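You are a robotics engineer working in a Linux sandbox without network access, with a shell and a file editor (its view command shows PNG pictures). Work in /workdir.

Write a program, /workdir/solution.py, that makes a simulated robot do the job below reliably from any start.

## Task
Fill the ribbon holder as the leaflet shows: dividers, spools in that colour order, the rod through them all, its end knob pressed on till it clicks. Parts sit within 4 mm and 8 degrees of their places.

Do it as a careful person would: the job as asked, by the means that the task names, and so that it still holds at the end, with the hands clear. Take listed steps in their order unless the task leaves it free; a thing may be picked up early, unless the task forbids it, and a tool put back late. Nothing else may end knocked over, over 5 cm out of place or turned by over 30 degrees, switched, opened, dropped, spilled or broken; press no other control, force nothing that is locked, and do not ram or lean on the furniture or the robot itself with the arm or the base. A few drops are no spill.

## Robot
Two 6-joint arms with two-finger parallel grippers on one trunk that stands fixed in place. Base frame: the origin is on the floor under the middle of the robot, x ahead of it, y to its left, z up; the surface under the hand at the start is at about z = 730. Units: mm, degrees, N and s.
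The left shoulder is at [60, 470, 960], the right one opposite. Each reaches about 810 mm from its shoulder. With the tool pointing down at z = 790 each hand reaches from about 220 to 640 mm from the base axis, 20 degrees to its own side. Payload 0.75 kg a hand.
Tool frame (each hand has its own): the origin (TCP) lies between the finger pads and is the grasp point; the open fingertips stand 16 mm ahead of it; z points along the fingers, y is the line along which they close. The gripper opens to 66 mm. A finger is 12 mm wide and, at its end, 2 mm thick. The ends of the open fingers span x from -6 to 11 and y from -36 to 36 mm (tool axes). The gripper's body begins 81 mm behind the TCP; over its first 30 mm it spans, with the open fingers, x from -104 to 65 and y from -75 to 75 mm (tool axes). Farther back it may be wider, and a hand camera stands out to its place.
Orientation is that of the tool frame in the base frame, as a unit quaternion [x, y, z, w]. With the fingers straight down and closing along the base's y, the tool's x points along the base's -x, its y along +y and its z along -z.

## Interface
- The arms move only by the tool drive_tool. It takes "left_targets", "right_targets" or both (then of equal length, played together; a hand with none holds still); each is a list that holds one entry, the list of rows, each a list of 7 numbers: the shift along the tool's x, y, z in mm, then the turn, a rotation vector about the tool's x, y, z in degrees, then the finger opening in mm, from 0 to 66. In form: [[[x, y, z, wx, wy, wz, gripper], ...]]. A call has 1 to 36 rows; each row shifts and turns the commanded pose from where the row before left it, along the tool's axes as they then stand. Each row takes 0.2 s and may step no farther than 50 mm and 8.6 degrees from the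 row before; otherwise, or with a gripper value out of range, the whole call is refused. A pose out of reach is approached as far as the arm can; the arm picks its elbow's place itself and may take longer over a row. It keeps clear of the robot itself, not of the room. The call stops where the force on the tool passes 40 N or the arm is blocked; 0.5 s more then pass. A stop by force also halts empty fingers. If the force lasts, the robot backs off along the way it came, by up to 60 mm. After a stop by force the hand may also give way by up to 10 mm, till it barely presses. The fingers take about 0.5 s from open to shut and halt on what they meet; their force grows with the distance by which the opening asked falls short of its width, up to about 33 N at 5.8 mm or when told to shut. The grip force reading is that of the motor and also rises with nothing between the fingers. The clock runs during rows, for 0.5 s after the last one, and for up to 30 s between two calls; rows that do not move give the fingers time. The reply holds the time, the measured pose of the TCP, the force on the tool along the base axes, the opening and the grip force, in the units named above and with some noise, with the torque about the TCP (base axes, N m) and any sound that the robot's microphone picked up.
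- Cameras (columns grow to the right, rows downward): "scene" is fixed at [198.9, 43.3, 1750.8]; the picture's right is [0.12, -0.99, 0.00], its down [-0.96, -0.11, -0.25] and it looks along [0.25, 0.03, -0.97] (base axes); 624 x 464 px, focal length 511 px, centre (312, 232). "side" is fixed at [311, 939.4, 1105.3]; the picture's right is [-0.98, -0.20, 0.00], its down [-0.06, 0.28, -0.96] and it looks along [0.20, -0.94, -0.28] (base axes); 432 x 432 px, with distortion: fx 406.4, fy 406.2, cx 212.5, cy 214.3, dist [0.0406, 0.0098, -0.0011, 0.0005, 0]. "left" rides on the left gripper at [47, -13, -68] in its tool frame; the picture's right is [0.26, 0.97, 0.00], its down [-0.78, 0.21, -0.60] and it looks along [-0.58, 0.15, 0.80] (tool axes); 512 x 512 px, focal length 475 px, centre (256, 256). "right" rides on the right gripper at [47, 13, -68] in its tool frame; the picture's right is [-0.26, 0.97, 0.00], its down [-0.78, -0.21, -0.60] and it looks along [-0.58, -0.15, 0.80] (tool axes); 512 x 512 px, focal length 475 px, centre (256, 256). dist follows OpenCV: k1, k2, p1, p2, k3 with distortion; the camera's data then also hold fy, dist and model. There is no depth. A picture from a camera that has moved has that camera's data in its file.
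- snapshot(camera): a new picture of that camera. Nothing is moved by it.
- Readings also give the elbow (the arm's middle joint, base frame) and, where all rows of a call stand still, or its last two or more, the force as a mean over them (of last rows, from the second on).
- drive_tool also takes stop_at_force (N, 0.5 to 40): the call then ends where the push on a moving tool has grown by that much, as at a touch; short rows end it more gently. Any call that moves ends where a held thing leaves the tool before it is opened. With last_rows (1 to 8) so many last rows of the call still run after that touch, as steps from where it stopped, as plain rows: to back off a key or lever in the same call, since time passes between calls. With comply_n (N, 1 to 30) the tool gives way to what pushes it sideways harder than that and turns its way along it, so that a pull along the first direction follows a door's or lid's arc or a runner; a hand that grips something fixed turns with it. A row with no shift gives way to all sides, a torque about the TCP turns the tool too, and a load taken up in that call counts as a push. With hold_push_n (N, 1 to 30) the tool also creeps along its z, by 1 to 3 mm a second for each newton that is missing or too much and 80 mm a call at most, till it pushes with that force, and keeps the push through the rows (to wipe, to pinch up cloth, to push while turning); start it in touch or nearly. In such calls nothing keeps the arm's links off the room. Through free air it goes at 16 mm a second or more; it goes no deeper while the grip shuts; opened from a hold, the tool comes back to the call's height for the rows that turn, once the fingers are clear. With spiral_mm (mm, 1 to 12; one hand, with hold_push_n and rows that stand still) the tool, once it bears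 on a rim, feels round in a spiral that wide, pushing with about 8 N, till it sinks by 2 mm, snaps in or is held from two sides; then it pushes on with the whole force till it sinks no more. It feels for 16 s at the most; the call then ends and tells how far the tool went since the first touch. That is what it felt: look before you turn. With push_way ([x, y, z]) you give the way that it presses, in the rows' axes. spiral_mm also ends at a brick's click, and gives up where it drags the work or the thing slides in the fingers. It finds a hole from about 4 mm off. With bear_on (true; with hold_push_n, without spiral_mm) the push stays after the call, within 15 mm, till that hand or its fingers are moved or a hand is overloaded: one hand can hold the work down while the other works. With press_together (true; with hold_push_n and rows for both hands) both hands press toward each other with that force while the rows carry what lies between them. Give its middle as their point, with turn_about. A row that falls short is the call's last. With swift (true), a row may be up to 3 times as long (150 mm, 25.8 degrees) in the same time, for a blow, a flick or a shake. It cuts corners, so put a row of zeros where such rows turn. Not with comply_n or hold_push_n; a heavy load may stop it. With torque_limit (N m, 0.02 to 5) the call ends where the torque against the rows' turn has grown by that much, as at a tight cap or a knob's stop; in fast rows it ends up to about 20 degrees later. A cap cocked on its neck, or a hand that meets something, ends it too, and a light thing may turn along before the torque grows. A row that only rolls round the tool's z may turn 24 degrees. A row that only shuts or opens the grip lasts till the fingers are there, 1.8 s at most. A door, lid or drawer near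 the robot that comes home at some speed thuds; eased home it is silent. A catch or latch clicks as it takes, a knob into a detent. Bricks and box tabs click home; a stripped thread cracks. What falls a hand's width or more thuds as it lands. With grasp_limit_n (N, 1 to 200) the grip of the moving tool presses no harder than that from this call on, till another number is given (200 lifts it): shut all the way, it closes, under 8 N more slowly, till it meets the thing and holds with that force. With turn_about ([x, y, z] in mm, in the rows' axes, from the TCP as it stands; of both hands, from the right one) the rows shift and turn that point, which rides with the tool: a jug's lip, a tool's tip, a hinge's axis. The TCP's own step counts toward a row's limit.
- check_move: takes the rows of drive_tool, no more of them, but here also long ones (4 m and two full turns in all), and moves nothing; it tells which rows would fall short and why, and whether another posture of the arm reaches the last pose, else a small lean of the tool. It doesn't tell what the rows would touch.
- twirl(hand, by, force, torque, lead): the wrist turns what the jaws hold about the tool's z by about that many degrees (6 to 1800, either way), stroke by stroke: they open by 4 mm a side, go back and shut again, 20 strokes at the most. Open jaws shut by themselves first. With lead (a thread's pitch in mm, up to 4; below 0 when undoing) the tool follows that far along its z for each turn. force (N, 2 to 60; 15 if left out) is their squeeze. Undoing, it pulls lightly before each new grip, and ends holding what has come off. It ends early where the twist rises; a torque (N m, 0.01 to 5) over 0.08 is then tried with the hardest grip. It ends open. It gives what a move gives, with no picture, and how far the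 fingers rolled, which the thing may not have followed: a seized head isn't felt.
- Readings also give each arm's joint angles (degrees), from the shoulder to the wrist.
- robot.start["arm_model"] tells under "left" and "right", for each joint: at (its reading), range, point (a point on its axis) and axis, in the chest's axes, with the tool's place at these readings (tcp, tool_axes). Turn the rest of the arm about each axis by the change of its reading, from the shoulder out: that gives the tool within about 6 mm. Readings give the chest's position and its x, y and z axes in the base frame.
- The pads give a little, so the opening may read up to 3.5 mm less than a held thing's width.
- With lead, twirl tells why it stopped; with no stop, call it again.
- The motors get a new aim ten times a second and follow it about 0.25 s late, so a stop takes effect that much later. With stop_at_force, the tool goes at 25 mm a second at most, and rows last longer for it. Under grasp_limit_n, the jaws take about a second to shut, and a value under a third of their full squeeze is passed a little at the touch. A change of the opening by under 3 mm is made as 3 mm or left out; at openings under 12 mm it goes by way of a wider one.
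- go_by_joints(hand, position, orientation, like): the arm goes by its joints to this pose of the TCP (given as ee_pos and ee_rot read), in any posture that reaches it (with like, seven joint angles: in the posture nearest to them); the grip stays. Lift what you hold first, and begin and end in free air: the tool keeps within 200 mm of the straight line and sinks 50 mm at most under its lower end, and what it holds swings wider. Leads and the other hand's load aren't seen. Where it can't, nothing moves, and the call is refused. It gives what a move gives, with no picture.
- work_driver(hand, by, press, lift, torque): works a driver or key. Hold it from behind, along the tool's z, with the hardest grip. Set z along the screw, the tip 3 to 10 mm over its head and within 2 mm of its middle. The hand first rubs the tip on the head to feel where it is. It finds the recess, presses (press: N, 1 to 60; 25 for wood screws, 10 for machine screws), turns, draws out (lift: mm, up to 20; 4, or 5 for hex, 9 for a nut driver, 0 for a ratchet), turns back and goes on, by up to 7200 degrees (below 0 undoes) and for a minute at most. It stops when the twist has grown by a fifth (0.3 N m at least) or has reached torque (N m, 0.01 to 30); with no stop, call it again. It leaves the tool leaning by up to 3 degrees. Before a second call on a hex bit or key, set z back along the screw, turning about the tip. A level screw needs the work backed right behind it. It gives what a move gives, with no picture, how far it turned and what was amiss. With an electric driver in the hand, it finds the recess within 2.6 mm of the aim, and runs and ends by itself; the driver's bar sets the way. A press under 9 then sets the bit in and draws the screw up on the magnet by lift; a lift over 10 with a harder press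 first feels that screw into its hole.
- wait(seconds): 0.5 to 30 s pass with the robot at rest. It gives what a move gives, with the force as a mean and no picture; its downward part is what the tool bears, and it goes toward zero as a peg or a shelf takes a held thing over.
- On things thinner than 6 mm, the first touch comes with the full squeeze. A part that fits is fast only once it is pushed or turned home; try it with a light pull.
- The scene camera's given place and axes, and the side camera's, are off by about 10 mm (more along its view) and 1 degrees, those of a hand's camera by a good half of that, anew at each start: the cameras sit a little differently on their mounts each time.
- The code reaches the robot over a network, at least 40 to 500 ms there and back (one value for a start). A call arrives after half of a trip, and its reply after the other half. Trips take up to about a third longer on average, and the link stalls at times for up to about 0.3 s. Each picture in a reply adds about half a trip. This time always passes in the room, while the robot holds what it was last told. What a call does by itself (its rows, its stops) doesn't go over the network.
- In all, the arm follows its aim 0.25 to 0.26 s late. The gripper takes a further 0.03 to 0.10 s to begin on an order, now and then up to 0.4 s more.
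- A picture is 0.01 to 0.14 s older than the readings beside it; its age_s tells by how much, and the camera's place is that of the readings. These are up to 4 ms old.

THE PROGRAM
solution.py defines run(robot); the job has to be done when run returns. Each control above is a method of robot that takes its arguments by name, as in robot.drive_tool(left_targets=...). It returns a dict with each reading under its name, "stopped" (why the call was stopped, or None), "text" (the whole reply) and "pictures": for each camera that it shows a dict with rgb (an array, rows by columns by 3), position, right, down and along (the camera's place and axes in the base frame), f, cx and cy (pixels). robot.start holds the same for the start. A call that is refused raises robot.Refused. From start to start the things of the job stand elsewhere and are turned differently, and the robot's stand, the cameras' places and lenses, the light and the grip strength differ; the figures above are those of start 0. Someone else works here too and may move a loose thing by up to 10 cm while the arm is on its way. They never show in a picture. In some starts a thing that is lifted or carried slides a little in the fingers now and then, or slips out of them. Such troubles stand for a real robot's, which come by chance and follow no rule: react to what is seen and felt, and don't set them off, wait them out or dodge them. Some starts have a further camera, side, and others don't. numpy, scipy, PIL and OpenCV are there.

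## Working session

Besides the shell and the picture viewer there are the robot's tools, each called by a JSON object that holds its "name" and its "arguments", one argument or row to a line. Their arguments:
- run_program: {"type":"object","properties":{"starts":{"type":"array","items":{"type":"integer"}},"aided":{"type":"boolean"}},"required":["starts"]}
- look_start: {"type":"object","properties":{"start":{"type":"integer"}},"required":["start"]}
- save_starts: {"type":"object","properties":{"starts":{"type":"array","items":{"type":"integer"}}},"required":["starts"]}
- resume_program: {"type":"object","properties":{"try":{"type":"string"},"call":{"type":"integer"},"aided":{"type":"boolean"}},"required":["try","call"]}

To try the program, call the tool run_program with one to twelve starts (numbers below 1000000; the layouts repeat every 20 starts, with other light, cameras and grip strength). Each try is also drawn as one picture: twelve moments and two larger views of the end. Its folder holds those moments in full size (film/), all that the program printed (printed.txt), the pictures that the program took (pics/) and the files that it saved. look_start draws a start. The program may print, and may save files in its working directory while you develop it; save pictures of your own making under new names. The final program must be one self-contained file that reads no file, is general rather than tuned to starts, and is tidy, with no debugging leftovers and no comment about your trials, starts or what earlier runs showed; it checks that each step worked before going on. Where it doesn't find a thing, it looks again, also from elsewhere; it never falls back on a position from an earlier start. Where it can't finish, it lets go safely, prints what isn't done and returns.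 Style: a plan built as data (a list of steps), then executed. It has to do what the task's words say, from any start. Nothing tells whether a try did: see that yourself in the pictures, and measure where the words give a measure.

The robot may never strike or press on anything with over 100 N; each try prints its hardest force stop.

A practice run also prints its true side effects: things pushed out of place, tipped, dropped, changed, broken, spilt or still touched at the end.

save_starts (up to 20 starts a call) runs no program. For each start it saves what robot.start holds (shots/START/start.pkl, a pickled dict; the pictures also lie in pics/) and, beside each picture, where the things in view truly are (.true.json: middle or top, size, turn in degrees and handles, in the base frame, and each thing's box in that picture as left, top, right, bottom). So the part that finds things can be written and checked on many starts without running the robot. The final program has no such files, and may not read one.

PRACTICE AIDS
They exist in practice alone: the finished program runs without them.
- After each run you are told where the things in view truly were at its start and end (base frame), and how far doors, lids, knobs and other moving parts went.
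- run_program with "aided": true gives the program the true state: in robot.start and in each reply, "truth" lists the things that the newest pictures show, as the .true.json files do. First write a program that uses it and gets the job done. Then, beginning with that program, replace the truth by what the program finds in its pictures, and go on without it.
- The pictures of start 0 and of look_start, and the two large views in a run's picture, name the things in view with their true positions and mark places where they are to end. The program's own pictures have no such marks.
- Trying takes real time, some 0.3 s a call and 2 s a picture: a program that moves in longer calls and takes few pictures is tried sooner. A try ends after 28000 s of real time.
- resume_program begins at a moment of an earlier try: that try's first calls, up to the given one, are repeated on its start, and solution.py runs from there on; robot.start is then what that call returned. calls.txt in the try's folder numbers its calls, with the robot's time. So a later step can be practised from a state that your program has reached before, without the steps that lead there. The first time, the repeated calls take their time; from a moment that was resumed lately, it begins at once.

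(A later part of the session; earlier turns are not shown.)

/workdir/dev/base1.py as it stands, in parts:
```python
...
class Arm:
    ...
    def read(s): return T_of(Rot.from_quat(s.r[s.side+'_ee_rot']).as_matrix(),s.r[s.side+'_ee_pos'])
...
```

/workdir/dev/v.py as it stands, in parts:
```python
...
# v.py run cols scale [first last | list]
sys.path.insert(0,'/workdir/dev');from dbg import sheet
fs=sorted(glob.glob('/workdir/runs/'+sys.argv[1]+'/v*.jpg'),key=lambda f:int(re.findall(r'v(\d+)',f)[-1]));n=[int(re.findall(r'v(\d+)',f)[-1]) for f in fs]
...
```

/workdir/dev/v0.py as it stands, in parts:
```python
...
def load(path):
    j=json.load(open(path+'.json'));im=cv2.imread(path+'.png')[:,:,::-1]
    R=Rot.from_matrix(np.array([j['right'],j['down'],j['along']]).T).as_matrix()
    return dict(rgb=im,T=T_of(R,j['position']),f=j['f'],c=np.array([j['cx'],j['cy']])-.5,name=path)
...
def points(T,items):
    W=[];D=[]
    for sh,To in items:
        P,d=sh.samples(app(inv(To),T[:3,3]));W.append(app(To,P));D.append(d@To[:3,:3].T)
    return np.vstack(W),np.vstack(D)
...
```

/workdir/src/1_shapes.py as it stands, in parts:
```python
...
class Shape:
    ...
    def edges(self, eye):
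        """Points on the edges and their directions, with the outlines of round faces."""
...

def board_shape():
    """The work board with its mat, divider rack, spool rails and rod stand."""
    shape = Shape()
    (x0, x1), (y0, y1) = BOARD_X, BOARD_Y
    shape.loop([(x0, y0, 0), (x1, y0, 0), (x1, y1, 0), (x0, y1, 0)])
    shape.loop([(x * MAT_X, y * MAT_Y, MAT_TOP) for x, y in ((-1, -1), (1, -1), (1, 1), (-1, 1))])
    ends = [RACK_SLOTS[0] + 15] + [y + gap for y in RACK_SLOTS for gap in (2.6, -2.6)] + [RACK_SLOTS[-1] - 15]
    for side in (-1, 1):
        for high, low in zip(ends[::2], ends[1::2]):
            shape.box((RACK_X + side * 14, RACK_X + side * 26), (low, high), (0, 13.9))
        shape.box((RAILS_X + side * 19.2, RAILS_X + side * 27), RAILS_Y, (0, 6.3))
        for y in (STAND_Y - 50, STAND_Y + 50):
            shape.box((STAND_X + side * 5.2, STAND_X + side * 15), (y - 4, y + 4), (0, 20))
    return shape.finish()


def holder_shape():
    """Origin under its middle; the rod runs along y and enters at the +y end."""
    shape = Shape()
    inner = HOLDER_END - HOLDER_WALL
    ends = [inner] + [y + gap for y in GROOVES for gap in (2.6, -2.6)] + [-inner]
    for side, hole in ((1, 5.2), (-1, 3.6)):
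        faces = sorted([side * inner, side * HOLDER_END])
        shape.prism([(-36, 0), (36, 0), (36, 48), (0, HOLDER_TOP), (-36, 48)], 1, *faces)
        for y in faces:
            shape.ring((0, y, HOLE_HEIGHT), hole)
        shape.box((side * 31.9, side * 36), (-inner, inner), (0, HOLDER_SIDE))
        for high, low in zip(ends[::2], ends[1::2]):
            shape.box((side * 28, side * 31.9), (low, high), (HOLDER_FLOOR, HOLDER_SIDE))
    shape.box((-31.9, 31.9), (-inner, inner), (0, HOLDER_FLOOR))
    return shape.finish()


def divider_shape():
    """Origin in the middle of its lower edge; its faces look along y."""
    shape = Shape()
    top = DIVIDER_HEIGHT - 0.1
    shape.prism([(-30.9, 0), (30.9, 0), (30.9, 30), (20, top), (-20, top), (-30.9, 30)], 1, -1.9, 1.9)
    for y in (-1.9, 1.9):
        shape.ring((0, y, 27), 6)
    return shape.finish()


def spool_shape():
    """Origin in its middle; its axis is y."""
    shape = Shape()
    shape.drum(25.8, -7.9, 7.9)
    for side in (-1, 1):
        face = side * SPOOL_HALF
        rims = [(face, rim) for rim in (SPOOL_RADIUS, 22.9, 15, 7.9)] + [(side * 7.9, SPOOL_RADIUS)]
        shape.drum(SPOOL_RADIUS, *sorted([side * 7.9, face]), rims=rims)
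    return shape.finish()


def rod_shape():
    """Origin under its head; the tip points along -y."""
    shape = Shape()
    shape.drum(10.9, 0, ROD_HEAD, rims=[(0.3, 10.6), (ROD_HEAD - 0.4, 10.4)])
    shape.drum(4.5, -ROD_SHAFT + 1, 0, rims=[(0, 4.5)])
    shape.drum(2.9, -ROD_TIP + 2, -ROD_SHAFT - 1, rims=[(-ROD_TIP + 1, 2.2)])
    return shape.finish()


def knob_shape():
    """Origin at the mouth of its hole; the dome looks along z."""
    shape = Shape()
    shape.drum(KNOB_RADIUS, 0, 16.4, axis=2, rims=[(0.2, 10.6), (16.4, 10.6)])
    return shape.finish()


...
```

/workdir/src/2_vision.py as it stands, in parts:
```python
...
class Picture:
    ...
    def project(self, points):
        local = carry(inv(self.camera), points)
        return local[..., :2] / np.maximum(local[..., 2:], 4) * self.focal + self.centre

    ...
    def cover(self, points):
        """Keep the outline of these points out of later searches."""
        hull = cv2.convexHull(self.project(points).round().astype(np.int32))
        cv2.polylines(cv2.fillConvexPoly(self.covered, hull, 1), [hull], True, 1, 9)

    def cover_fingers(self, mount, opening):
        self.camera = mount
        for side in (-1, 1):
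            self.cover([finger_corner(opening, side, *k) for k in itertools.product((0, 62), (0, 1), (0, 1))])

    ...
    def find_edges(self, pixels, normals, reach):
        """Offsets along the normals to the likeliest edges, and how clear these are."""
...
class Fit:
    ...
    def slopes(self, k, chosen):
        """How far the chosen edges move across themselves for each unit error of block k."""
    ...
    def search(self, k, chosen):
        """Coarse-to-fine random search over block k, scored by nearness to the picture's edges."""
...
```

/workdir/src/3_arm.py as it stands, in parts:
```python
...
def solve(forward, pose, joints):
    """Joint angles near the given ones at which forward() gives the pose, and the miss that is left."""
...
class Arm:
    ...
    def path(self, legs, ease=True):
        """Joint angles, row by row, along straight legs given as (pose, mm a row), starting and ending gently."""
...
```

View /workdir/runs/014_start12/film.png

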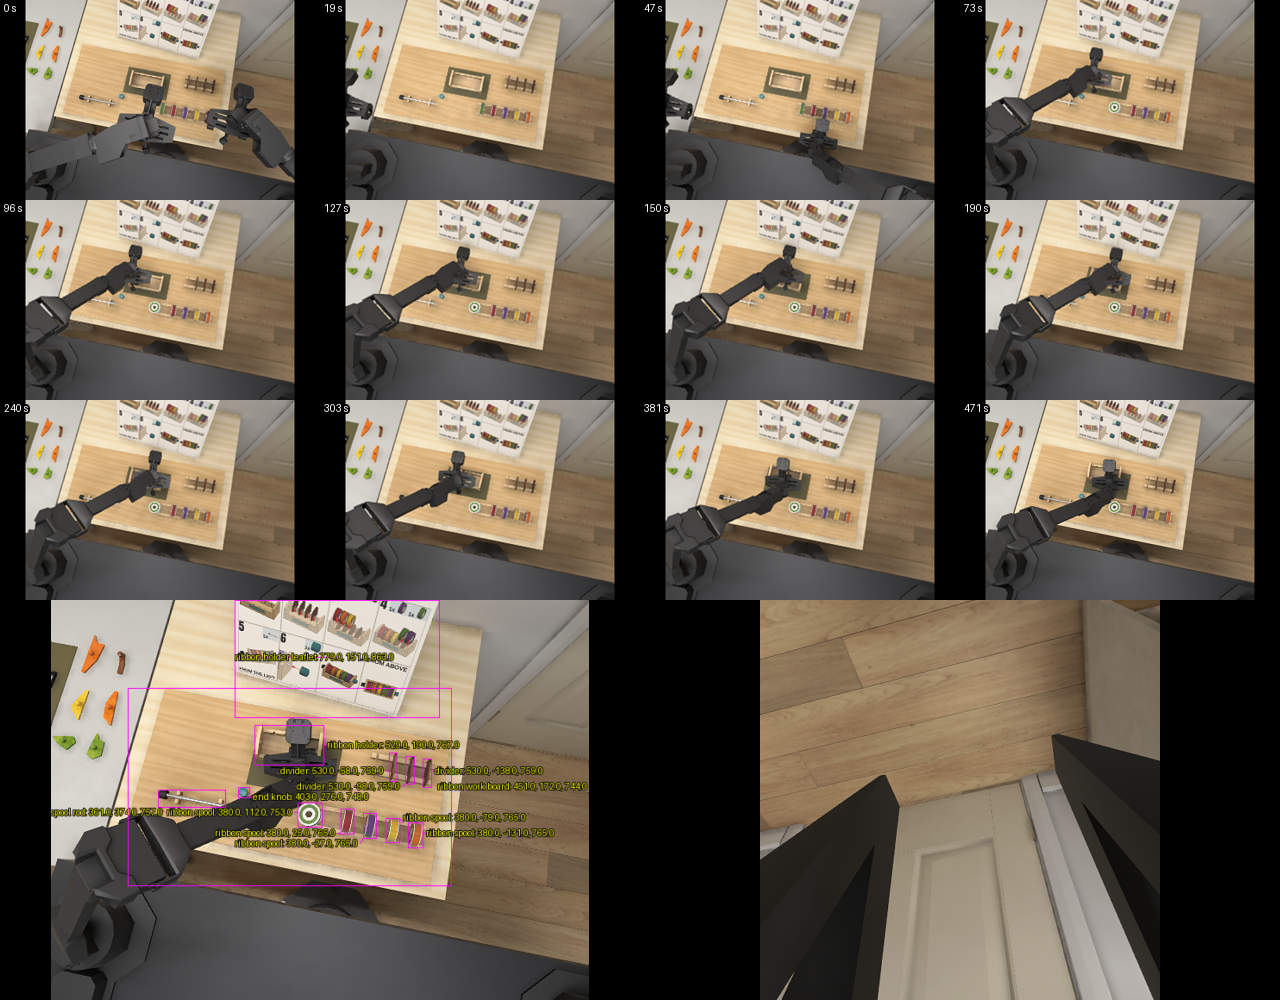

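```bash
cd /workdir; python3 - <<'E'
import json,glob
f=sorted(glob.glob('shots/0/**/*scene*.true.json',recursive=True))[0]
d=json.load(open(f));d=d if isinstance(d,list) else d.get('things',d)
seen=set()
for t in d:
    if t['name'] not in seen: seen.add(t['name']);print(t)
E
cat > dev/bundle.py <<'E'
import sys,re;sys.path.insert(0,'/workdir/dev');from dbg import *
from scipy.spatial import cKDTree
from multiprocessing import Pool
g=lib();src=open('/workdir/src/1_shapes.py').read()
FN={'board':'board_shape','holder':'holder_shape','divider':'divider_shape','spool':'spool_shape','rod':'rod_shape','knob':'knob_shape'}
def fsrc(k): return re.search(r'def %s\(\):.*?finish\(\)\n'%FN[k],src,re.S).group(0)
def build(k,lit,eps):
    s=fsrc(k);G=dict(g)
    if lit[0].isalpha():
        n,_,i=lit.partition('.')
        if i: v=list(G[n]);v[int(i)]+=eps;G[n]=tuple(v)
        else: G[n]=G[n]+eps
    else: s=re.sub(r'(?<![\w.])'+re.escape(lit)+r'(?![\w.])','(%s+%g)'%(lit,eps),s)
    exec(s,G);return G[FN[k]]()
PAR=json.load(open('/workdir/dev/par.json'))
kind=lambda n:[k for k in FN if k in n][0]
BASE={k:g[k.upper()] for k in FN};VAR={}
for k,ls in PAR.items():
    for l in ls:
        for eps in (1e-4,-1e-4,1e-6):
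            s=build(k,l,eps)
            if len(s.edges(np.array([99.,77,150]))[0])==len(BASE[k].edges(np.array([99.,77,150]))[0]): VAR[k,l]=(s,eps);break
        else: print('no',k,l)
keys=list(VAR)
def one(f):
    d=pickle.load(open(f,'rb'));p=g['Picture'](d['shot']);p.cover_fingers(d['mount'],d['gap']);F=d['fits'][-1]
    if len(d['fits'])>1:
        n,pose,*_=d['fits'][0]['things'][0];p.cover(g['carry'](pose,BASE[kind(n)].corners))
    dbt={'board':(0,)*6,'holder':(2,2,0,0,0,1),'divider':(2,1,0,1,0,1),'spool':(2,2,.5,1,0,2),'rod':(1,2,1,1,0,1),'knob':(2,2,0,0,0,0)}
    th=[]
    for n,pose,seen,sup in F['things']:
        if seen>10 and sup<.55: continue
        if 'divider' in n and pose[2,3]<4: pose=g['shift'](pose[0,3],pose[1,3],0)@g['turn'](z=g['heading'](pose))
        th.append(g['Thing'](n,BASE[kind(n)],pose,dbt[kind(n)]))
    fit=g['Fit'](p,F['camera'],th,np.diag([2,2,2,.7,.7,.7]))
    if len(fit.points)<250 or fit.support<.6: return None
    off,cl=p.find_edges(p.project(fit.points),fit.normals,3)
    A=np.zeros((len(off),len(fit.errors)));B=np.zeros((len(off),len(keys)))
    for k,b in enumerate(fit.blocks):
        ch=(fit.owners==k)|(k==0);A[ch,b]=fit.slopes(k,ch)
    for k,t in enumerate(fit.things,1):
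        ch=np.flatnonzero(fit.owners==k)
        if not len(ch): continue
        eye=g['carry'](np.linalg.inv(t.pose),fit.camera[:3,3]);P0=t.shape.edges(eye)[0]
        idx=cKDTree(g['carry'](t.pose,P0)).query(fit.points[ch])[1];px=p.project(g['carry'](t.pose,P0[idx]))
        for c,(kk,l) in enumerate(keys):
            if kk!=kind(t.name): continue
            s,eps=VAR[kk,l];dP=(s.edges(eye)[0][idx]-P0[idx])/eps;dP[abs(dP).max(1)>5]=0
            B[ch,c]=((p.project(g['carry'](t.pose,P0[idx]+.01*dP))-px)*100*fit.normals[ch]).sum(1)
    return A,B,off,cl,fit.errors
if __name__=='__main__':
    fs=[f for a in sys.argv[1:] for f in sorted(glob.glob('/workdir/runs/'+a))]
    R=[r for r in Pool(4).map(one,fs) if r];print(len(fs),len(R))
    x=np.zeros(len(keys));loc=[np.zeros(r[0].shape[1]) for r in R]
    for it,wd in enumerate((2,1.5,1,.8,.7,.7)):
        H=np.eye(len(keys))/.5**2;b=np.zeros(len(keys));keep=[];tot=[]
        for (A,B,off,cl,e),l in zip(R,loc):
            r=off-A@l-B@x;w=cl/(1+(r/wd)**2)/.64;tot.append((cl*(abs(r)<1)).sum()/cl.sum())
            Ci=np.linalg.inv(A.T@(A*w[:,None])+np.eye(A.shape[1]));AB=A.T@(B*w[:,None]);a=A.T@(w*off)-e
            H+=B.T@(B*w[:,None])-AB.T@Ci@AB;b+=B.T@(w*off)-AB.T@Ci@a;keep.append((Ci,AB,a))
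        x=np.linalg.solve(H,b);loc=[Ci@(a-AB@x) for Ci,AB,a in keep];print('inliers %.3f'%np.mean(tot))
    sd=np.sqrt(np.diag(np.linalg.inv(H)))
    for k in PAR: print(k,' '.join('%s%+.2f(%.2f)'%(l,x[i],sd[i]) for i,(kk,l) in enumerate(keys) if kk==k))
E
cat > dev/par.json <<'E'
{"board":["BOARD_X.0","BOARD_X.1","MAT_X","MAT_Y","MAT_TOP","2.6","14","26","13.9","19.2","27","6.3","RAILS_Y.0","RAILS_Y.1","RAILS_X","5.2","20"],
"holder":["36","48","HOLDER_TOP","HOLDER_WALL","HOLDER_FLOOR","HOLDER_SIDE","31.9","28","2.6","HOLE_HEIGHT","5.2","3.6"],
"divider":["30.9","30","20","DIVIDER_HEIGHT","1.9","27","6"],
"spool":["SPOOL_RADIUS","SPOOL_HALF","25.8","22.9","15","7.9"],
"knob":["KNOB_RADIUS","16.4","10.6"]}
E
nproc; time python3 dev/bundle.py '009_start*/k*.pkl' '014_start*/k0[0-5]*.pkl'
```

```text
{'name': 'ribbon spool', 'centre': [380.0, -25.0, 765.0], 'size': [53.0, 53.0, 18.0], 'yaw': 0.0, 'tilt': 90, 'foot_top_z': [739.0, 792.0], 'box': [360, 256, 373, 285]}
{'name': 'divider', 'centre': [530.0, -68.0, 759.0], 'size': [4.0, 62.0, 41.0], 'yaw': -90.0, 'tilt': 0, 'foot_top_z': [739.0, 780.0], 'box': [391, 183, 398, 217]}
{'name': 'spool rod', 'centre': [360.0, 324.0, 757.0], 'size': [22.0, 22.0, 182.0], 'yaw': -179.0, 'tilt': 90, 'foot_top_z': [746.0, 768.0], 'box': [140, 250, 186, 262]}
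{'name': 'end knob', 'centre': [346.0, 133.0, 748.0], 'size': [22.0, 22.0, 18.0], 'yaw': 7.0, 'tilt': 0, 'foot_top_z': [739.0, 757.0], 'box': [277, 274, 289, 284]}
{'name': 'ribbon work board', 'centre': [450.0, 122.0, 744.0], 'size': [720.0, 350.0, 29.0], 'yaw': -90.0, 'tilt': 0, 'foot_top_z': [730.0, 759.0], 'box': [104, 133, 479, 340]}
{'name': 'ribbon holder', 'centre': [490.0, 122.0, 767.0], 'size': [152.0, 72.0, 53.0], 'yaw': -90.0, 'tilt': 0, 'foot_top_z': [740.0, 793.0], 'box': [258, 183, 338, 232]}
2
159 141
inliers 0.838
inliers 0.916
inliers 0.920
inliers 0.920
inliers 0.920
inliers 0.919
board BOARD_X.0-0.13(0.05) BOARD_X.1-1.50(0.05) MAT_X+0.41(0.04) MAT_Y-0.06(0.03) MAT_TOP-0.35(0.03) 2.6+0.21(0.01) 14-0.00(0.01) 26+0.04(0.01) 13.9-0.09(0.01) 19.2+0.17(0.01) 27+1.15(0.02) 6.3+0.01(0.01) RAILS_Y.0-0.11(0.15) RAILS_Y.1-1.05(0.06) RAILS_X+0.28(0.04) 5.2+0.00(0.50) 20+0.00(0.50)
holder 36+0.10(0.01) 48-0.70(0.03) HOLDER_TOP-0.63(0.03) HOLDER_WALL-0.18(0.01) HOLDER_FLOOR-0.80(0.02) HOLDER_SIDE-0.97(0.02) 31.9-0.02(0.01) 28-0.04(0.01) 2.6+0.02(0.01) HOLE_HEIGHT-0.93(0.04) 5.2+0.17(0.03) 3.6+0.07(0.05)
divider 30.9-0.07(0.03) 30-0.28(0.05) 20-0.14(0.03) DIVIDER_HEIGHT-0.13(0.04) 1.9+0.06(0.00) 27-0.09(0.05) 6+0.18(0.03)
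spool SPOOL_RADIUS-0.03(0.02) SPOOL_HALF+0.03(0.01) 25.8-0.05(0.02) 22.9-0.08(0.02) 15-0.06(0.02) 7.9-0.02(0.01)
knob KNOB_RADIUS-0.02(0.07) 16.4+0.36(0.32) 10.6-0.05(0.04)
real	0m33.912s
user	1m2.671s
sys	0m1.606s
```

```bash
cd /workdir; ls; ls src dev runs; cat src/1_shapes.py
```

```text
__pycache__
dev
pics
runs
shots
solution.py
src
start0
tmp
dev:
b.sh
base0.py
base1.py
bundle.py
common.py
dbg.py
e1.py
e10.py
e11.py
e12.py
e2.py
e3.py
e4.py
e5.py
e6.py
e7.py
e8.py
e9.py
fing.py
geo.py
hooks.py
mont.py
par.json
v.py
v0.py
zoom.py

runs:
002_start4
003_start0
004_start7
005_start0
005_start7
006_start0
006_start1
006_start10
006_start11
006_start12
006_start13
006_start17
006_start3
006_start4
006_start5
006_start6
006_start8
007_start0
007_start12
008_start0
008_start2
008_start7
009_start0
009_start12
010_start0
011_start0
012_start0
012_start12
013_start0
013_start12
013_start23
013_start30
014_start0
014_start12
014_start24
014_start26

src:
1_shapes.py
2_vision.py
3_arm.py
4_bench.py
"""Fill the ribbon holder: dividers, spools, rod and end knob.

Everything is placed in the bench frame, whose origin is the middle of the mat on
the work board (x away from the robot, y to the left, z up). Units: mm, degrees, N.
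Poses are 4x4 matrices. Parts are found by fitting their edges to pictures.
"""
import itertools

import cv2
import numpy as np
from numpy.linalg import inv, norm
from scipy.spatial.transform import Rotation


class Trouble(Exception):
    """A step did not work out."""


# ------------------------------------------------------------------ poses

def frame(rotation, position):
    pose = np.eye(4)
    pose[:3, :3] = Rotation.from_matrix(rotation).as_matrix()
    pose[:3, 3] = position
    return pose


def shift(x=0.0, y=0.0, z=0.0):
    pose = np.eye(4)
    pose[:3, 3] = x, y, z
    return pose


def turn(x=0.0, y=0.0, z=0.0):
    pose = np.eye(4)
    pose[:3, :3] = cv2.Rodrigues(np.radians([x, y, z], dtype=float))[0]
    return pose


def carry(pose, points):
    return np.asarray(points, float) @ pose[:3, :3].T + pose[:3, 3]


def twist(to, start):
    """Shift and rotation vector, in outer axes, that lead from one pose to another."""
    spin = Rotation.from_matrix(to[:3, :3] @ start[:3, :3].T).as_rotvec(degrees=True)
    return np.r_[to[:3, 3] - start[:3, 3], spin]


def nudge(pose, step, pivot=None):
    """The pose after a twist about a pivot (by default its own origin)."""
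    pivot = pose[:3, 3] if pivot is None else pivot
    return shift(*(pivot + step[:3])) @ turn(*step[3:]) @ shift(*-pivot) @ pose


def heading(pose):
    """Turn about the vertical, taken from the pose's y axis."""
    return np.degrees(np.arctan2(-pose[0, 1], pose[1, 1]))


def unit(vectors):
    return vectors / (norm(vectors, axis=-1, keepdims=True) + 1e-12)


# ------------------------------------------------------------------ shapes

class Shape:
    """Edges to look for in pictures, and convex solids that hide them."""

    SPACING = 1.0

    def __init__(self):
        self.strokes, self.solids, self.drums, self.corners = [], [], [], []

    def line(self, a, b, drawn=True):
        a, b = np.array(a, float), np.array(b, float)
        count = max(1, round(norm(b - a) / self.SPACING) - 1)
        share = (np.arange(count)[:, None] + 1) / (count + 1)
        self.strokes.append((a + share * (b - a), np.tile(unit(b - a), (count, 1)), drawn))

    def loop(self, corners):
        for a, b in zip(corners, np.roll(corners, 1, axis=0)):
            self.line(a, b)

    def ring(self, centre, radius, axis=1):
        angle = np.arange(0, 2 * np.pi, self.SPACING / radius)[:, None]
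        u, v = np.eye(3)[(axis + 1) % 3], np.eye(3)[(axis + 2) % 3]
        self.strokes.append((centre + radius * (np.cos(angle) * u + np.sin(angle) * v),
                             np.cos(angle) * v - np.sin(angle) * u, True))

    def prism(self, outline, axis, low, high, edged=True):
        near, far = (np.insert(np.array(outline, float), axis, end, 1) for end in (low, high))
        way = np.eye(3)[axis]
        normals = np.vstack([unit(np.cross(np.roll(near, -1, 0) - near, way)), way, way])
        anchors = np.vstack([near, near[:1], far[:1]])
        normals *= np.sign(((anchors - (near + far).mean(0) / 2) * normals).sum(1))[:, None]
        self.solids.append((normals, (normals * anchors).sum(1)))
        self.corners += [near, far]
        for i in range(len(near) if edged else 0):
            for a, b in ((near[i], near[i - 1]), (far[i], far[i - 1]), (near[i], far[i])):
                self.line(a, b, drawn=False)

    def box(self, x, y, z):
        self.prism([(x[0], y[0]), (x[1], y[0]), (x[1], y[1]), (x[0], y[1])], 2, *z)

    def drum(self, radius, low, high, axis=1, rims=()):
        angle = np.arange(20) * np.pi / 10
        self.prism(radius * np.c_[np.cos(angle), np.sin(angle)], axis, low, high, edged=False)
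        way = np.eye(3)[axis]
        self.drums.append((way, radius, np.arange(low + 1, high - 0.5, self.SPACING)))
        for place, rim in rims:
            self.ring(way * place, rim, axis)

    def finish(self):
        """Drop the edges that lie inside the shape or between flush faces."""
        points, ways = (np.vstack([stroke[k] for stroke in self.strokes]) for k in (0, 1))
        drawn = np.concatenate([np.full(len(stroke[0]), stroke[2]) for stroke in self.strokes])
        u = unit(np.cross(ways, [0.31, 0.57, 0.76]))[:, None]
        angle = np.arange(36)[:, None] * np.pi / 18
        probes = points[:, None] + 0.1 * (np.cos(angle) * u + np.sin(angle) * np.cross(ways[:, None], u))
        inside = np.zeros(probes.shape[:2], bool)
        for normals, offsets in self.solids:
            inside |= (probes @ normals.T <= offsets + 1e-6).all(-1)
        filled = inside.sum(1)
        keep = drawn | ((abs(filled - 18) > 1) & (filled < 35))
        self.points, self.ways = points[keep], ways[keep]
        self.corners = np.vstack(self.corners or [self.points])
        self.middle = (self.corners.min(0) + self.corners.max(0)) / 2
        self.radius = norm(self.corners - self.middle, axis=1).max()
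        return self

    def edges(self, eye):
        """Points on the edges and their directions, with the outlines of round faces."""
        points, ways = [self.points], [self.ways]
        for way, radius, places in self.drums:
            out = eye - way * (eye @ way)
            ratio = min(radius / norm(out), 0.99)
            for side in (-1, 1):
                offset = ratio * unit(out) + side * np.sqrt(1 - ratio ** 2) * np.cross(way, unit(out))
                points.append(places[:, None] * way + radius * offset)
                ways.append(np.tile(way, (len(places), 1)))
        return np.vstack(points), np.vstack(ways)

    def hides(self, eye, points):
        rays = points - eye
        hidden = np.zeros(len(points), bool)
        near = np.flatnonzero(norm(np.cross(unit(rays), self.middle - eye), axis=1) < self.radius)
        for normals, offsets in self.solids if len(near) else ():
            slope = rays[near] @ normals.T + 1e-12
            reach = (offsets - 0.08 - normals @ eye) / slope
            hidden[near] |= np.where(slope < 0, reach, 0).max(1) < np.where(slope > 0, reach, 1).min(1)
        return hidden


BOARD_X, BOARD_Y = (-215, 135), (-360, 360)
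MAT_X, MAT_Y, MAT_TOP = 65, 105, 1.0
HOLDER_END, HOLDER_WALL, HOLDER_FLOOR, HOLDER_SIDE, HOLDER_TOP = 76, 8, 8, 26, 53
HOLE_HEIGHT = 35.3
GROOVES = (42, 14, -14, -42)
BAYS = (56, 28, 0, -28, -56)
RACK_X, RACK_SLOTS = 40, (-190, -230, -270, -310)
RAILS_X, RAILS_Y = -110, (-330, -69)
STAND_X, STAND_Y, STAND_HEIGHT = -130, 200, 18.5
DIVIDER_HEIGHT = 41
SPOOL_RADIUS, SPOOL_HALF = 26.8, 9
ROD_HEAD, ROD_SHAFT, ROD_TIP = 16, 144, 166
KNOB_RADIUS, KNOB_HEIGHT = 10.8, 18
FINGER_END = 16


def board_shape():
    """The work board with its mat, divider rack, spool rails and rod stand."""
    shape = Shape()
    (x0, x1), (y0, y1) = BOARD_X, BOARD_Y
    shape.loop([(x0, y0, 0), (x1, y0, 0), (x1, y1, 0), (x0, y1, 0)])
    shape.loop([(x * MAT_X, y * MAT_Y, MAT_TOP) for x, y in ((-1, -1), (1, -1), (1, 1), (-1, 1))])
    ends = [RACK_SLOTS[0] + 15] + [y + gap for y in RACK_SLOTS for gap in (2.6, -2.6)] + [RACK_SLOTS[-1] - 15]
    for side in (-1, 1):
        for high, low in zip(ends[::2], ends[1::2]):
            shape.box((RACK_X + side * 14, RACK_X + side * 26), (low, high), (0, 13.9))
        shape.box((RAILS_X + side * 19.2, RAILS_X + side * 27), RAILS_Y, (0, 6.3))
        for y in (STAND_Y - 50, STAND_Y + 50):
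            shape.box((STAND_X + side * 5.2, STAND_X + side * 15), (y - 4, y + 4), (0, 20))
    return shape.finish()


def holder_shape():
    """Origin under its middle; the rod runs along y and enters at the +y end."""
    shape = Shape()
    inner = HOLDER_END - HOLDER_WALL
    ends = [inner] + [y + gap for y in GROOVES for gap in (2.6, -2.6)] + [-inner]
    for side, hole in ((1, 5.2), (-1, 3.6)):
        faces = sorted([side * inner, side * HOLDER_END])
        shape.prism([(-36, 0), (36, 0), (36, 48), (0, HOLDER_TOP), (-36, 48)], 1, *faces)
        for y in faces:
            shape.ring((0, y, HOLE_HEIGHT), hole)
        shape.box((side * 31.9, side * 36), (-inner, inner), (0, HOLDER_SIDE))
        for high, low in zip(ends[::2], ends[1::2]):
            shape.box((side * 28, side * 31.9), (low, high), (HOLDER_FLOOR, HOLDER_SIDE))
    shape.box((-31.9, 31.9), (-inner, inner), (0, HOLDER_FLOOR))
    return shape.finish()


def divider_shape():
    """Origin in the middle of its lower edge; its faces look along y."""
    shape = Shape()
    top = DIVIDER_HEIGHT - 0.1
    shape.prism([(-30.9, 0), (30.9, 0), (30.9, 30), (20, top), (-20, top), (-30.9, 30)], 1, -1.9, 1.9)
    for y in (-1.9, 1.9):
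        shape.ring((0, y, 27), 6)
    return shape.finish()


def spool_shape():
    """Origin in its middle; its axis is y."""
    shape = Shape()
    shape.drum(25.8, -7.9, 7.9)
    for side in (-1, 1):
        face = side * SPOOL_HALF
        rims = [(face, rim) for rim in (SPOOL_RADIUS, 22.9, 15, 7.9)] + [(side * 7.9, SPOOL_RADIUS)]
        shape.drum(SPOOL_RADIUS, *sorted([side * 7.9, face]), rims=rims)
    return shape.finish()


def rod_shape():
    """Origin under its head; the tip points along -y."""
    shape = Shape()
    shape.drum(10.9, 0, ROD_HEAD, rims=[(0.3, 10.6), (ROD_HEAD - 0.4, 10.4)])
    shape.drum(4.5, -ROD_SHAFT + 1, 0, rims=[(0, 4.5)])
    shape.drum(2.9, -ROD_TIP + 2, -ROD_SHAFT - 1, rims=[(-ROD_TIP + 1, 2.2)])
    return shape.finish()


def knob_shape():
    """Origin at the mouth of its hole; the dome looks along z."""
    shape = Shape()
    shape.drum(KNOB_RADIUS, 0, 16.4, axis=2, rims=[(0.2, 10.6), (16.4, 10.6)])
    return shape.finish()


def finger_corner(opening, side, back, near, outer):
    """A corner of a finger's cross-section, so far back from its end (tool frame)."""
    x = 5.05 + 0.19 * back if near else -5.05 - 0.358 * back
    y = opening / 2 + 0.1 * back + outer * (1.85 + 0.347 * back)
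    return np.array([x, side * y, FINGER_END - back])


def fingers_shape(opening):
    """The edges of both fingers that stand out against the background."""
    shape = Shape()
    for side in (-1, 1):
        shape.line(finger_corner(opening, side, 0, False, 0), finger_corner(opening, side, 0, True, 0))
        for near in (False, True):
            shape.line(*(finger_corner(opening, side, back, near, near) for back in (0, 50)))
    return shape.finish()


BOARD, HOLDER, DIVIDER = board_shape(), holder_shape(), divider_shape()
SPOOL, ROD, KNOB = spool_shape(), rod_shape(), knob_shape()
```

```bash
cd /workdir; cat src/2_vision.py
```

```text
# ------------------------------------------------------------------ pictures

class Picture:
    """A camera's picture, ready for edge searches."""

    BINS = 8

    def __init__(self, shot):
        self.rgb = np.ascontiguousarray(shot["rgb"])
        self.given = frame(np.array([shot["right"], shot["down"], shot["along"]], float).T, shot["position"])
        self.focal = np.array([shot["f"], shot.get("fy", shot["f"])], float)
        self.centre = np.array([shot["cx"], shot["cy"]], float) - 0.5
        if shot.get("dist") is not None:
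            lens = np.array([[self.focal[0], 0, self.centre[0]], [0, self.focal[1], self.centre[1]], [0, 0, 1]])
            self.rgb = cv2.undistort(self.rgb, lens, np.array(shot["dist"], float))
        self.size = np.array(self.rgb.shape[1::-1])
        gain = 185 / max(np.percentile(self.rgb.max(2), 85), 60)
        self.light = cv2.GaussianBlur((self.rgb * np.float32(gain)) ** 2, (0, 0), 0.8)
        self.covered = np.zeros(self.rgb.shape[:2], np.uint8)
        self.camera = self.given
        self.distances = None

    def project(self, points):
        local = carry(inv(self.camera), points)
        return local[..., :2] / np.maximum(local[..., 2:], 4) * self.focal + self.centre

    def on_level(self, pixels, height):
        """Where the rays through these pixels meet a level plane."""
        flat = (np.asarray(pixels, float) - self.centre) / self.focal
        rays = np.concatenate([flat, np.ones_like(flat[..., :1])], -1) @ self.camera[:3, :3].T
        return self.camera[:3, 3] + rays * (height - self.camera[2, 3]) / np.minimum(rays[..., 2:], -1e-6)

    def cover(self, points):
        """Keep the outline of these points out of later searches."""
        hull = cv2.convexHull(self.project(points).round().astype(np.int32))
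        cv2.polylines(cv2.fillConvexPoly(self.covered, hull, 1), [hull], True, 1, 9)

    def cover_fingers(self, mount, opening):
        self.camera = mount
        for side in (-1, 1):
            self.cover([finger_corner(opening, side, *k) for k in itertools.product((0, 62), (0, 1), (0, 1))])

    def shows(self, pixels):
        spot = np.clip(pixels, 0, self.size - 1).round().astype(int)
        inside = ((pixels > 3) & (pixels < self.size - 4)).all(-1)
        return inside & (self.covered[spot[..., 1], spot[..., 0]] == 0)

    def edge_distances(self):
        """For each direction, every pixel's distance from the nearest edge that runs that way."""
        if self.distances is None:
            smooth = cv2.GaussianBlur(np.sqrt(self.light), (0, 0), 0.8)
            dx, dy = cv2.Sobel(smooth, -1, 1, 0), cv2.Sobel(smooth, -1, 0, 1)
            best = (dx ** 2 + dy ** 2).argmax(2)[..., None]
            dx, dy = (np.take_along_axis(d, best, 2)[..., 0] for d in (dx, dy))
            edge = cv2.Canny(dx.astype(np.int16), dy.astype(np.int16), 20, 36, L2gradient=True) > 0
            edge &= self.covered == 0
            way = np.arctan2(dy, dx) / np.pi * self.BINS
            self.distances = np.array([
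                cv2.distanceTransform(
                    np.uint8(~(edge & (abs((way - k + self.BINS / 2) % self.BINS - self.BINS / 2) < 0.95))),
                    cv2.DIST_L2, 3)
                for k in range(self.BINS)])
        return self.distances

    def find_edges(self, pixels, normals, reach):
        """Offsets along the normals to the likeliest edges, and how clear these are."""
        steps = np.arange(-reach - 1.5, reach + 1.6, 0.5)
        profile = 0
        for along in (-2, -1, 0, 1, 2):
            spots = pixels[:, None] + steps[:, None] * normals[:, None] + along * normals[:, None, ::-1] * [1, -1]
            profile = profile + cv2.remap(self.light, np.float32(spots), None, cv2.INTER_LINEAR,
                                          borderMode=cv2.BORDER_REPLICATE) / 5
        slope = norm(profile[:, 4:] - profile[:, :-4], axis=2)
        contrast = norm(np.sqrt(profile[:, 5:-1]) - np.sqrt(profile[:, 1:-5]), axis=2)
        before, peak, after, steps = slope[:, :-2], slope[:, 1:-1], slope[:, 2:], steps[3:-3]
        merit = ((peak >= before) & (peak > after)) * np.minimum(contrast, 35) * np.exp(-(steps / reach) ** 2)
        pick = np.arange(len(pixels)), merit.argmax(1)
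        bend = np.minimum(before[pick] - 2 * peak[pick] + after[pick], -1e-6)
        offsets = steps[pick[1]] + 0.25 * np.clip((before[pick] - after[pick]) / bend, -1, 1)
        return offsets, np.clip((contrast[pick] - 5) / 14, 0, 1) * (merit[pick] > 0)


class Thing:
    """A shape at a pose, with the doubt about that pose (along and about its own axes)."""

    def __init__(self, name, shape, pose, doubt=(0, 0, 0, 0, 0, 0)):
        self.name, self.shape, self.pose, self.doubt = name, shape, pose, doubt
        self.seen = 0
        self.support = 0.0

    def copy(self, pose=None, doubt=None):
        return Thing(self.name, self.shape, self.pose if pose is None else pose,
                     self.doubt if doubt is None else doubt)

    def spread(self):
        doubt = np.array(self.doubt, float)
        return (np.kron(np.eye(2), self.pose[:3, :3]) * doubt)[:, doubt > 0]


class Fit:
    """Moves the camera and the things, each within its doubt, till their edges match a picture.

    The camera's doubt is a matrix that takes independent unit errors to a twist about the pivot.
    The things passed in are not changed: the fitted copies are in `things`.
    """

    NOISE = 0.8
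    STRIDE = 6

    def __init__(self, picture, camera, things, spread=None, pivot=None):
        self.picture = picture
        self.things = [thing.copy() for thing in things]
        self.starts = [camera] + [thing.pose for thing in things]
        self.pivots = [camera[:3, 3] if pivot is None else pivot] + [thing.pose[:3, 3] for thing in things]
        self.spreads = [np.zeros((6, 0)) if spread is None else spread] + [thing.spread() for thing in things]
        ends = np.cumsum([0] + [spread.shape[1] for spread in self.spreads])
        self.blocks = [slice(a, b) for a, b in zip(ends, ends[1:])]
        self.errors = np.zeros(ends[-1])
        self.covariance = np.eye(ends[-1])
        self.random = np.random.default_rng(0)
        self.place()
        self.sample()
        if len(self.points) >= 8:
            self.solve()

    def solve(self):
        loose = [k for k in range(1, len(self.blocks)) if self.sway(k, self.owners == k) > 4]
        firm = ~np.isin(self.owners, loose)
        self.search(0, firm if firm.sum() > 120 else np.ones_like(firm))
        for k in loose:
            self.search(k, self.owners == k)
        for reach in (6, 4, 3, 2):
            self.refine(reach)

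    def place(self):
        poses = [nudge(start, spread @ self.errors[block], pivot)
                 for start, spread, block, pivot in zip(self.starts, self.spreads, self.blocks, self.pivots)]
        self.camera = self.picture.camera = poses[0]
        for thing, pose in zip(self.things, poses[1:]):
            thing.pose = pose

    def sample(self):
        """Choose evenly spaced edge points that the camera can see."""
        picture, eye = self.picture, self.camera[:3, 3]
        found = []
        for k, thing in enumerate(self.things, 1):
            points, ways = thing.shape.edges(carry(inv(thing.pose), eye))
            points = carry(thing.pose, points)
            pixels = picture.project(points)
            along = picture.project(points + Shape.SPACING * ways @ thing.pose[:3, :3].T) - pixels
            keep = np.arange(len(points)) * 0.618034 % 1 < norm(along, axis=1) / self.STRIDE
            keep &= picture.shows(pixels) & ((points - eye) @ self.camera[:3, 2] > 15)
            found.append((points[keep], unit(along[keep])[:, ::-1] * [-1, 1], np.full(keep.sum(), k)))
        points, normals, owners = (np.concatenate(column) for column in zip(*found))
        clear = np.ones(len(points), bool)
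        for thing in self.things:
            back = inv(thing.pose)
            clear[clear] = ~thing.shape.hides(carry(back, eye), carry(back, points[clear]))
        self.points, self.normals, self.owners = points[clear], normals[clear], owners[clear]

    def slopes(self, k, chosen):
        """How far the chosen edges move across themselves for each unit error of block k."""
        points = self.points[chosen]
        local = carry(inv(self.camera), points)
        across = self.normals[chosen] * self.picture.focal / local[:, 2:]
        pull = np.c_[across, -(across * local[:, :2]).sum(1) / local[:, 2]] @ self.camera[:3, :3].T
        rows = np.c_[pull, np.radians(np.cross(points - self.pivots[k], pull))] @ self.spreads[k]
        return rows if k else -rows

    def sway(self, k, chosen):
        return np.sqrt((self.slopes(k, chosen) ** 2).sum(1).mean()) if chosen.sum() >= 8 else 0.0

    def search(self, k, chosen):
        """Coarse-to-fine random search over block k, scored by nearness to the picture's edges."""
        sway = self.sway(k, chosen)
        if sway < 2:
            return
        chosen = self.random.permutation(np.flatnonzero(chosen))[:220]
        _, gains, modes = np.linalg.svd(self.slopes(k, chosen) / np.sqrt(len(chosen)), full_matrices=False)
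        modes, gains = modes[gains > 0.3], gains[gains > 0.3]
        distances = self.picture.edge_distances()
        normals = self.normals[chosen]
        bins = np.round(np.arctan2(normals[:, 1], normals[:, 0]) / np.pi * Picture.BINS).astype(int) % Picture.BINS
        arms = self.points[chosen] - self.pivots[k]
        now = self.errors[self.blocks[k]]

        def score(trials, blur):
            steps = trials @ modes @ self.spreads[k].T * (1 if k else -1)
            spins = Rotation.from_rotvec(steps[:, 3:], degrees=True).as_matrix()
            pixels = self.picture.project(arms @ spins.transpose(0, 2, 1) + (steps[:, :3] + self.pivots[k])[:, None])
            spot = np.clip(pixels, 0, self.picture.size - 1).round().astype(int)
            match = 1 / (1 + (distances[bins, spot[..., 1], spot[..., 0]] / blur) ** 2)
            match = np.where(self.picture.shows(pixels), match, 0.3).mean(1)
            return match - 0.003 * ((now + trials @ modes) ** 2).sum(1)

        blur = max(2.0, sway / 4)
        trials = 1.3 * self.random.standard_normal((int(min(120 * sway, 3000)), len(gains)))
        trials[0] = 0
        while True:
            trials = trials[np.argsort(-score(trials, blur))]
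            if blur < 1.6:
                break
            seeds = []
            while len(trials) and len(seeds) < (16 if blur > 3 else 6):
                seeds.append(trials[0])
                trials = trials[norm((trials - trials[0]) * gains, axis=1) > blur]
            scatter = self.random.standard_normal((60, len(seeds), len(gains))) * np.minimum(0.6 * blur / gains, 0.7)
            scatter[0] = 0
            trials = (np.array(seeds) + scatter).reshape(-1, len(gains))
            blur *= 0.65
        self.errors[self.blocks[k]] = now + trials[0] @ modes
        self.place()
        self.sample()

    def refine(self, reach):
        """One round of robust least squares on the edges found within reach."""
        if len(self.points) < 8:
            return
        offsets, clarity = self.picture.find_edges(self.picture.project(self.points), self.normals, reach)
        rows = np.zeros((len(offsets), len(self.errors)))
        for k, block in enumerate(self.blocks):
            chosen = (self.owners == k) | (k == 0)
            rows[chosen, block] = self.slopes(k, chosen)
        step = np.zeros(len(self.errors))
        for width in (0.6, 0.4, 0.25):
            weights = clarity / (1 + ((offsets - rows @ step) / (width * reach)) ** 2) / (self.NOISE * reach / 2) ** 2
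            self.covariance = inv(rows.T @ (rows * weights[:, None]) + np.eye(len(step)))
            step = self.covariance @ (rows.T @ (weights * offsets) - self.errors)
        matched = np.minimum(2 * clarity, 1) * (abs(offsets - rows @ step) < 1)
        for k, thing in enumerate(self.things, 1):
            thing.seen = int((self.owners == k).sum())
            thing.support = matched[self.owners == k].sum() / max(thing.seen, 1)
        self.errors += step
        self.place()
        if reach > 2:
            self.sample()

    @property
    def matches(self):
        return sum(thing.seen * thing.support for thing in self.things)

    @property
    def support(self):
        return self.matches / max(sum(thing.seen for thing in self.things), 1)

    def camera_error(self):
        """The camera's unit errors as fitted, and a square root of what doubt about them is left."""
        block = self.blocks[0]
        return self.errors[block], np.linalg.cholesky(self.covariance[block, block])
```

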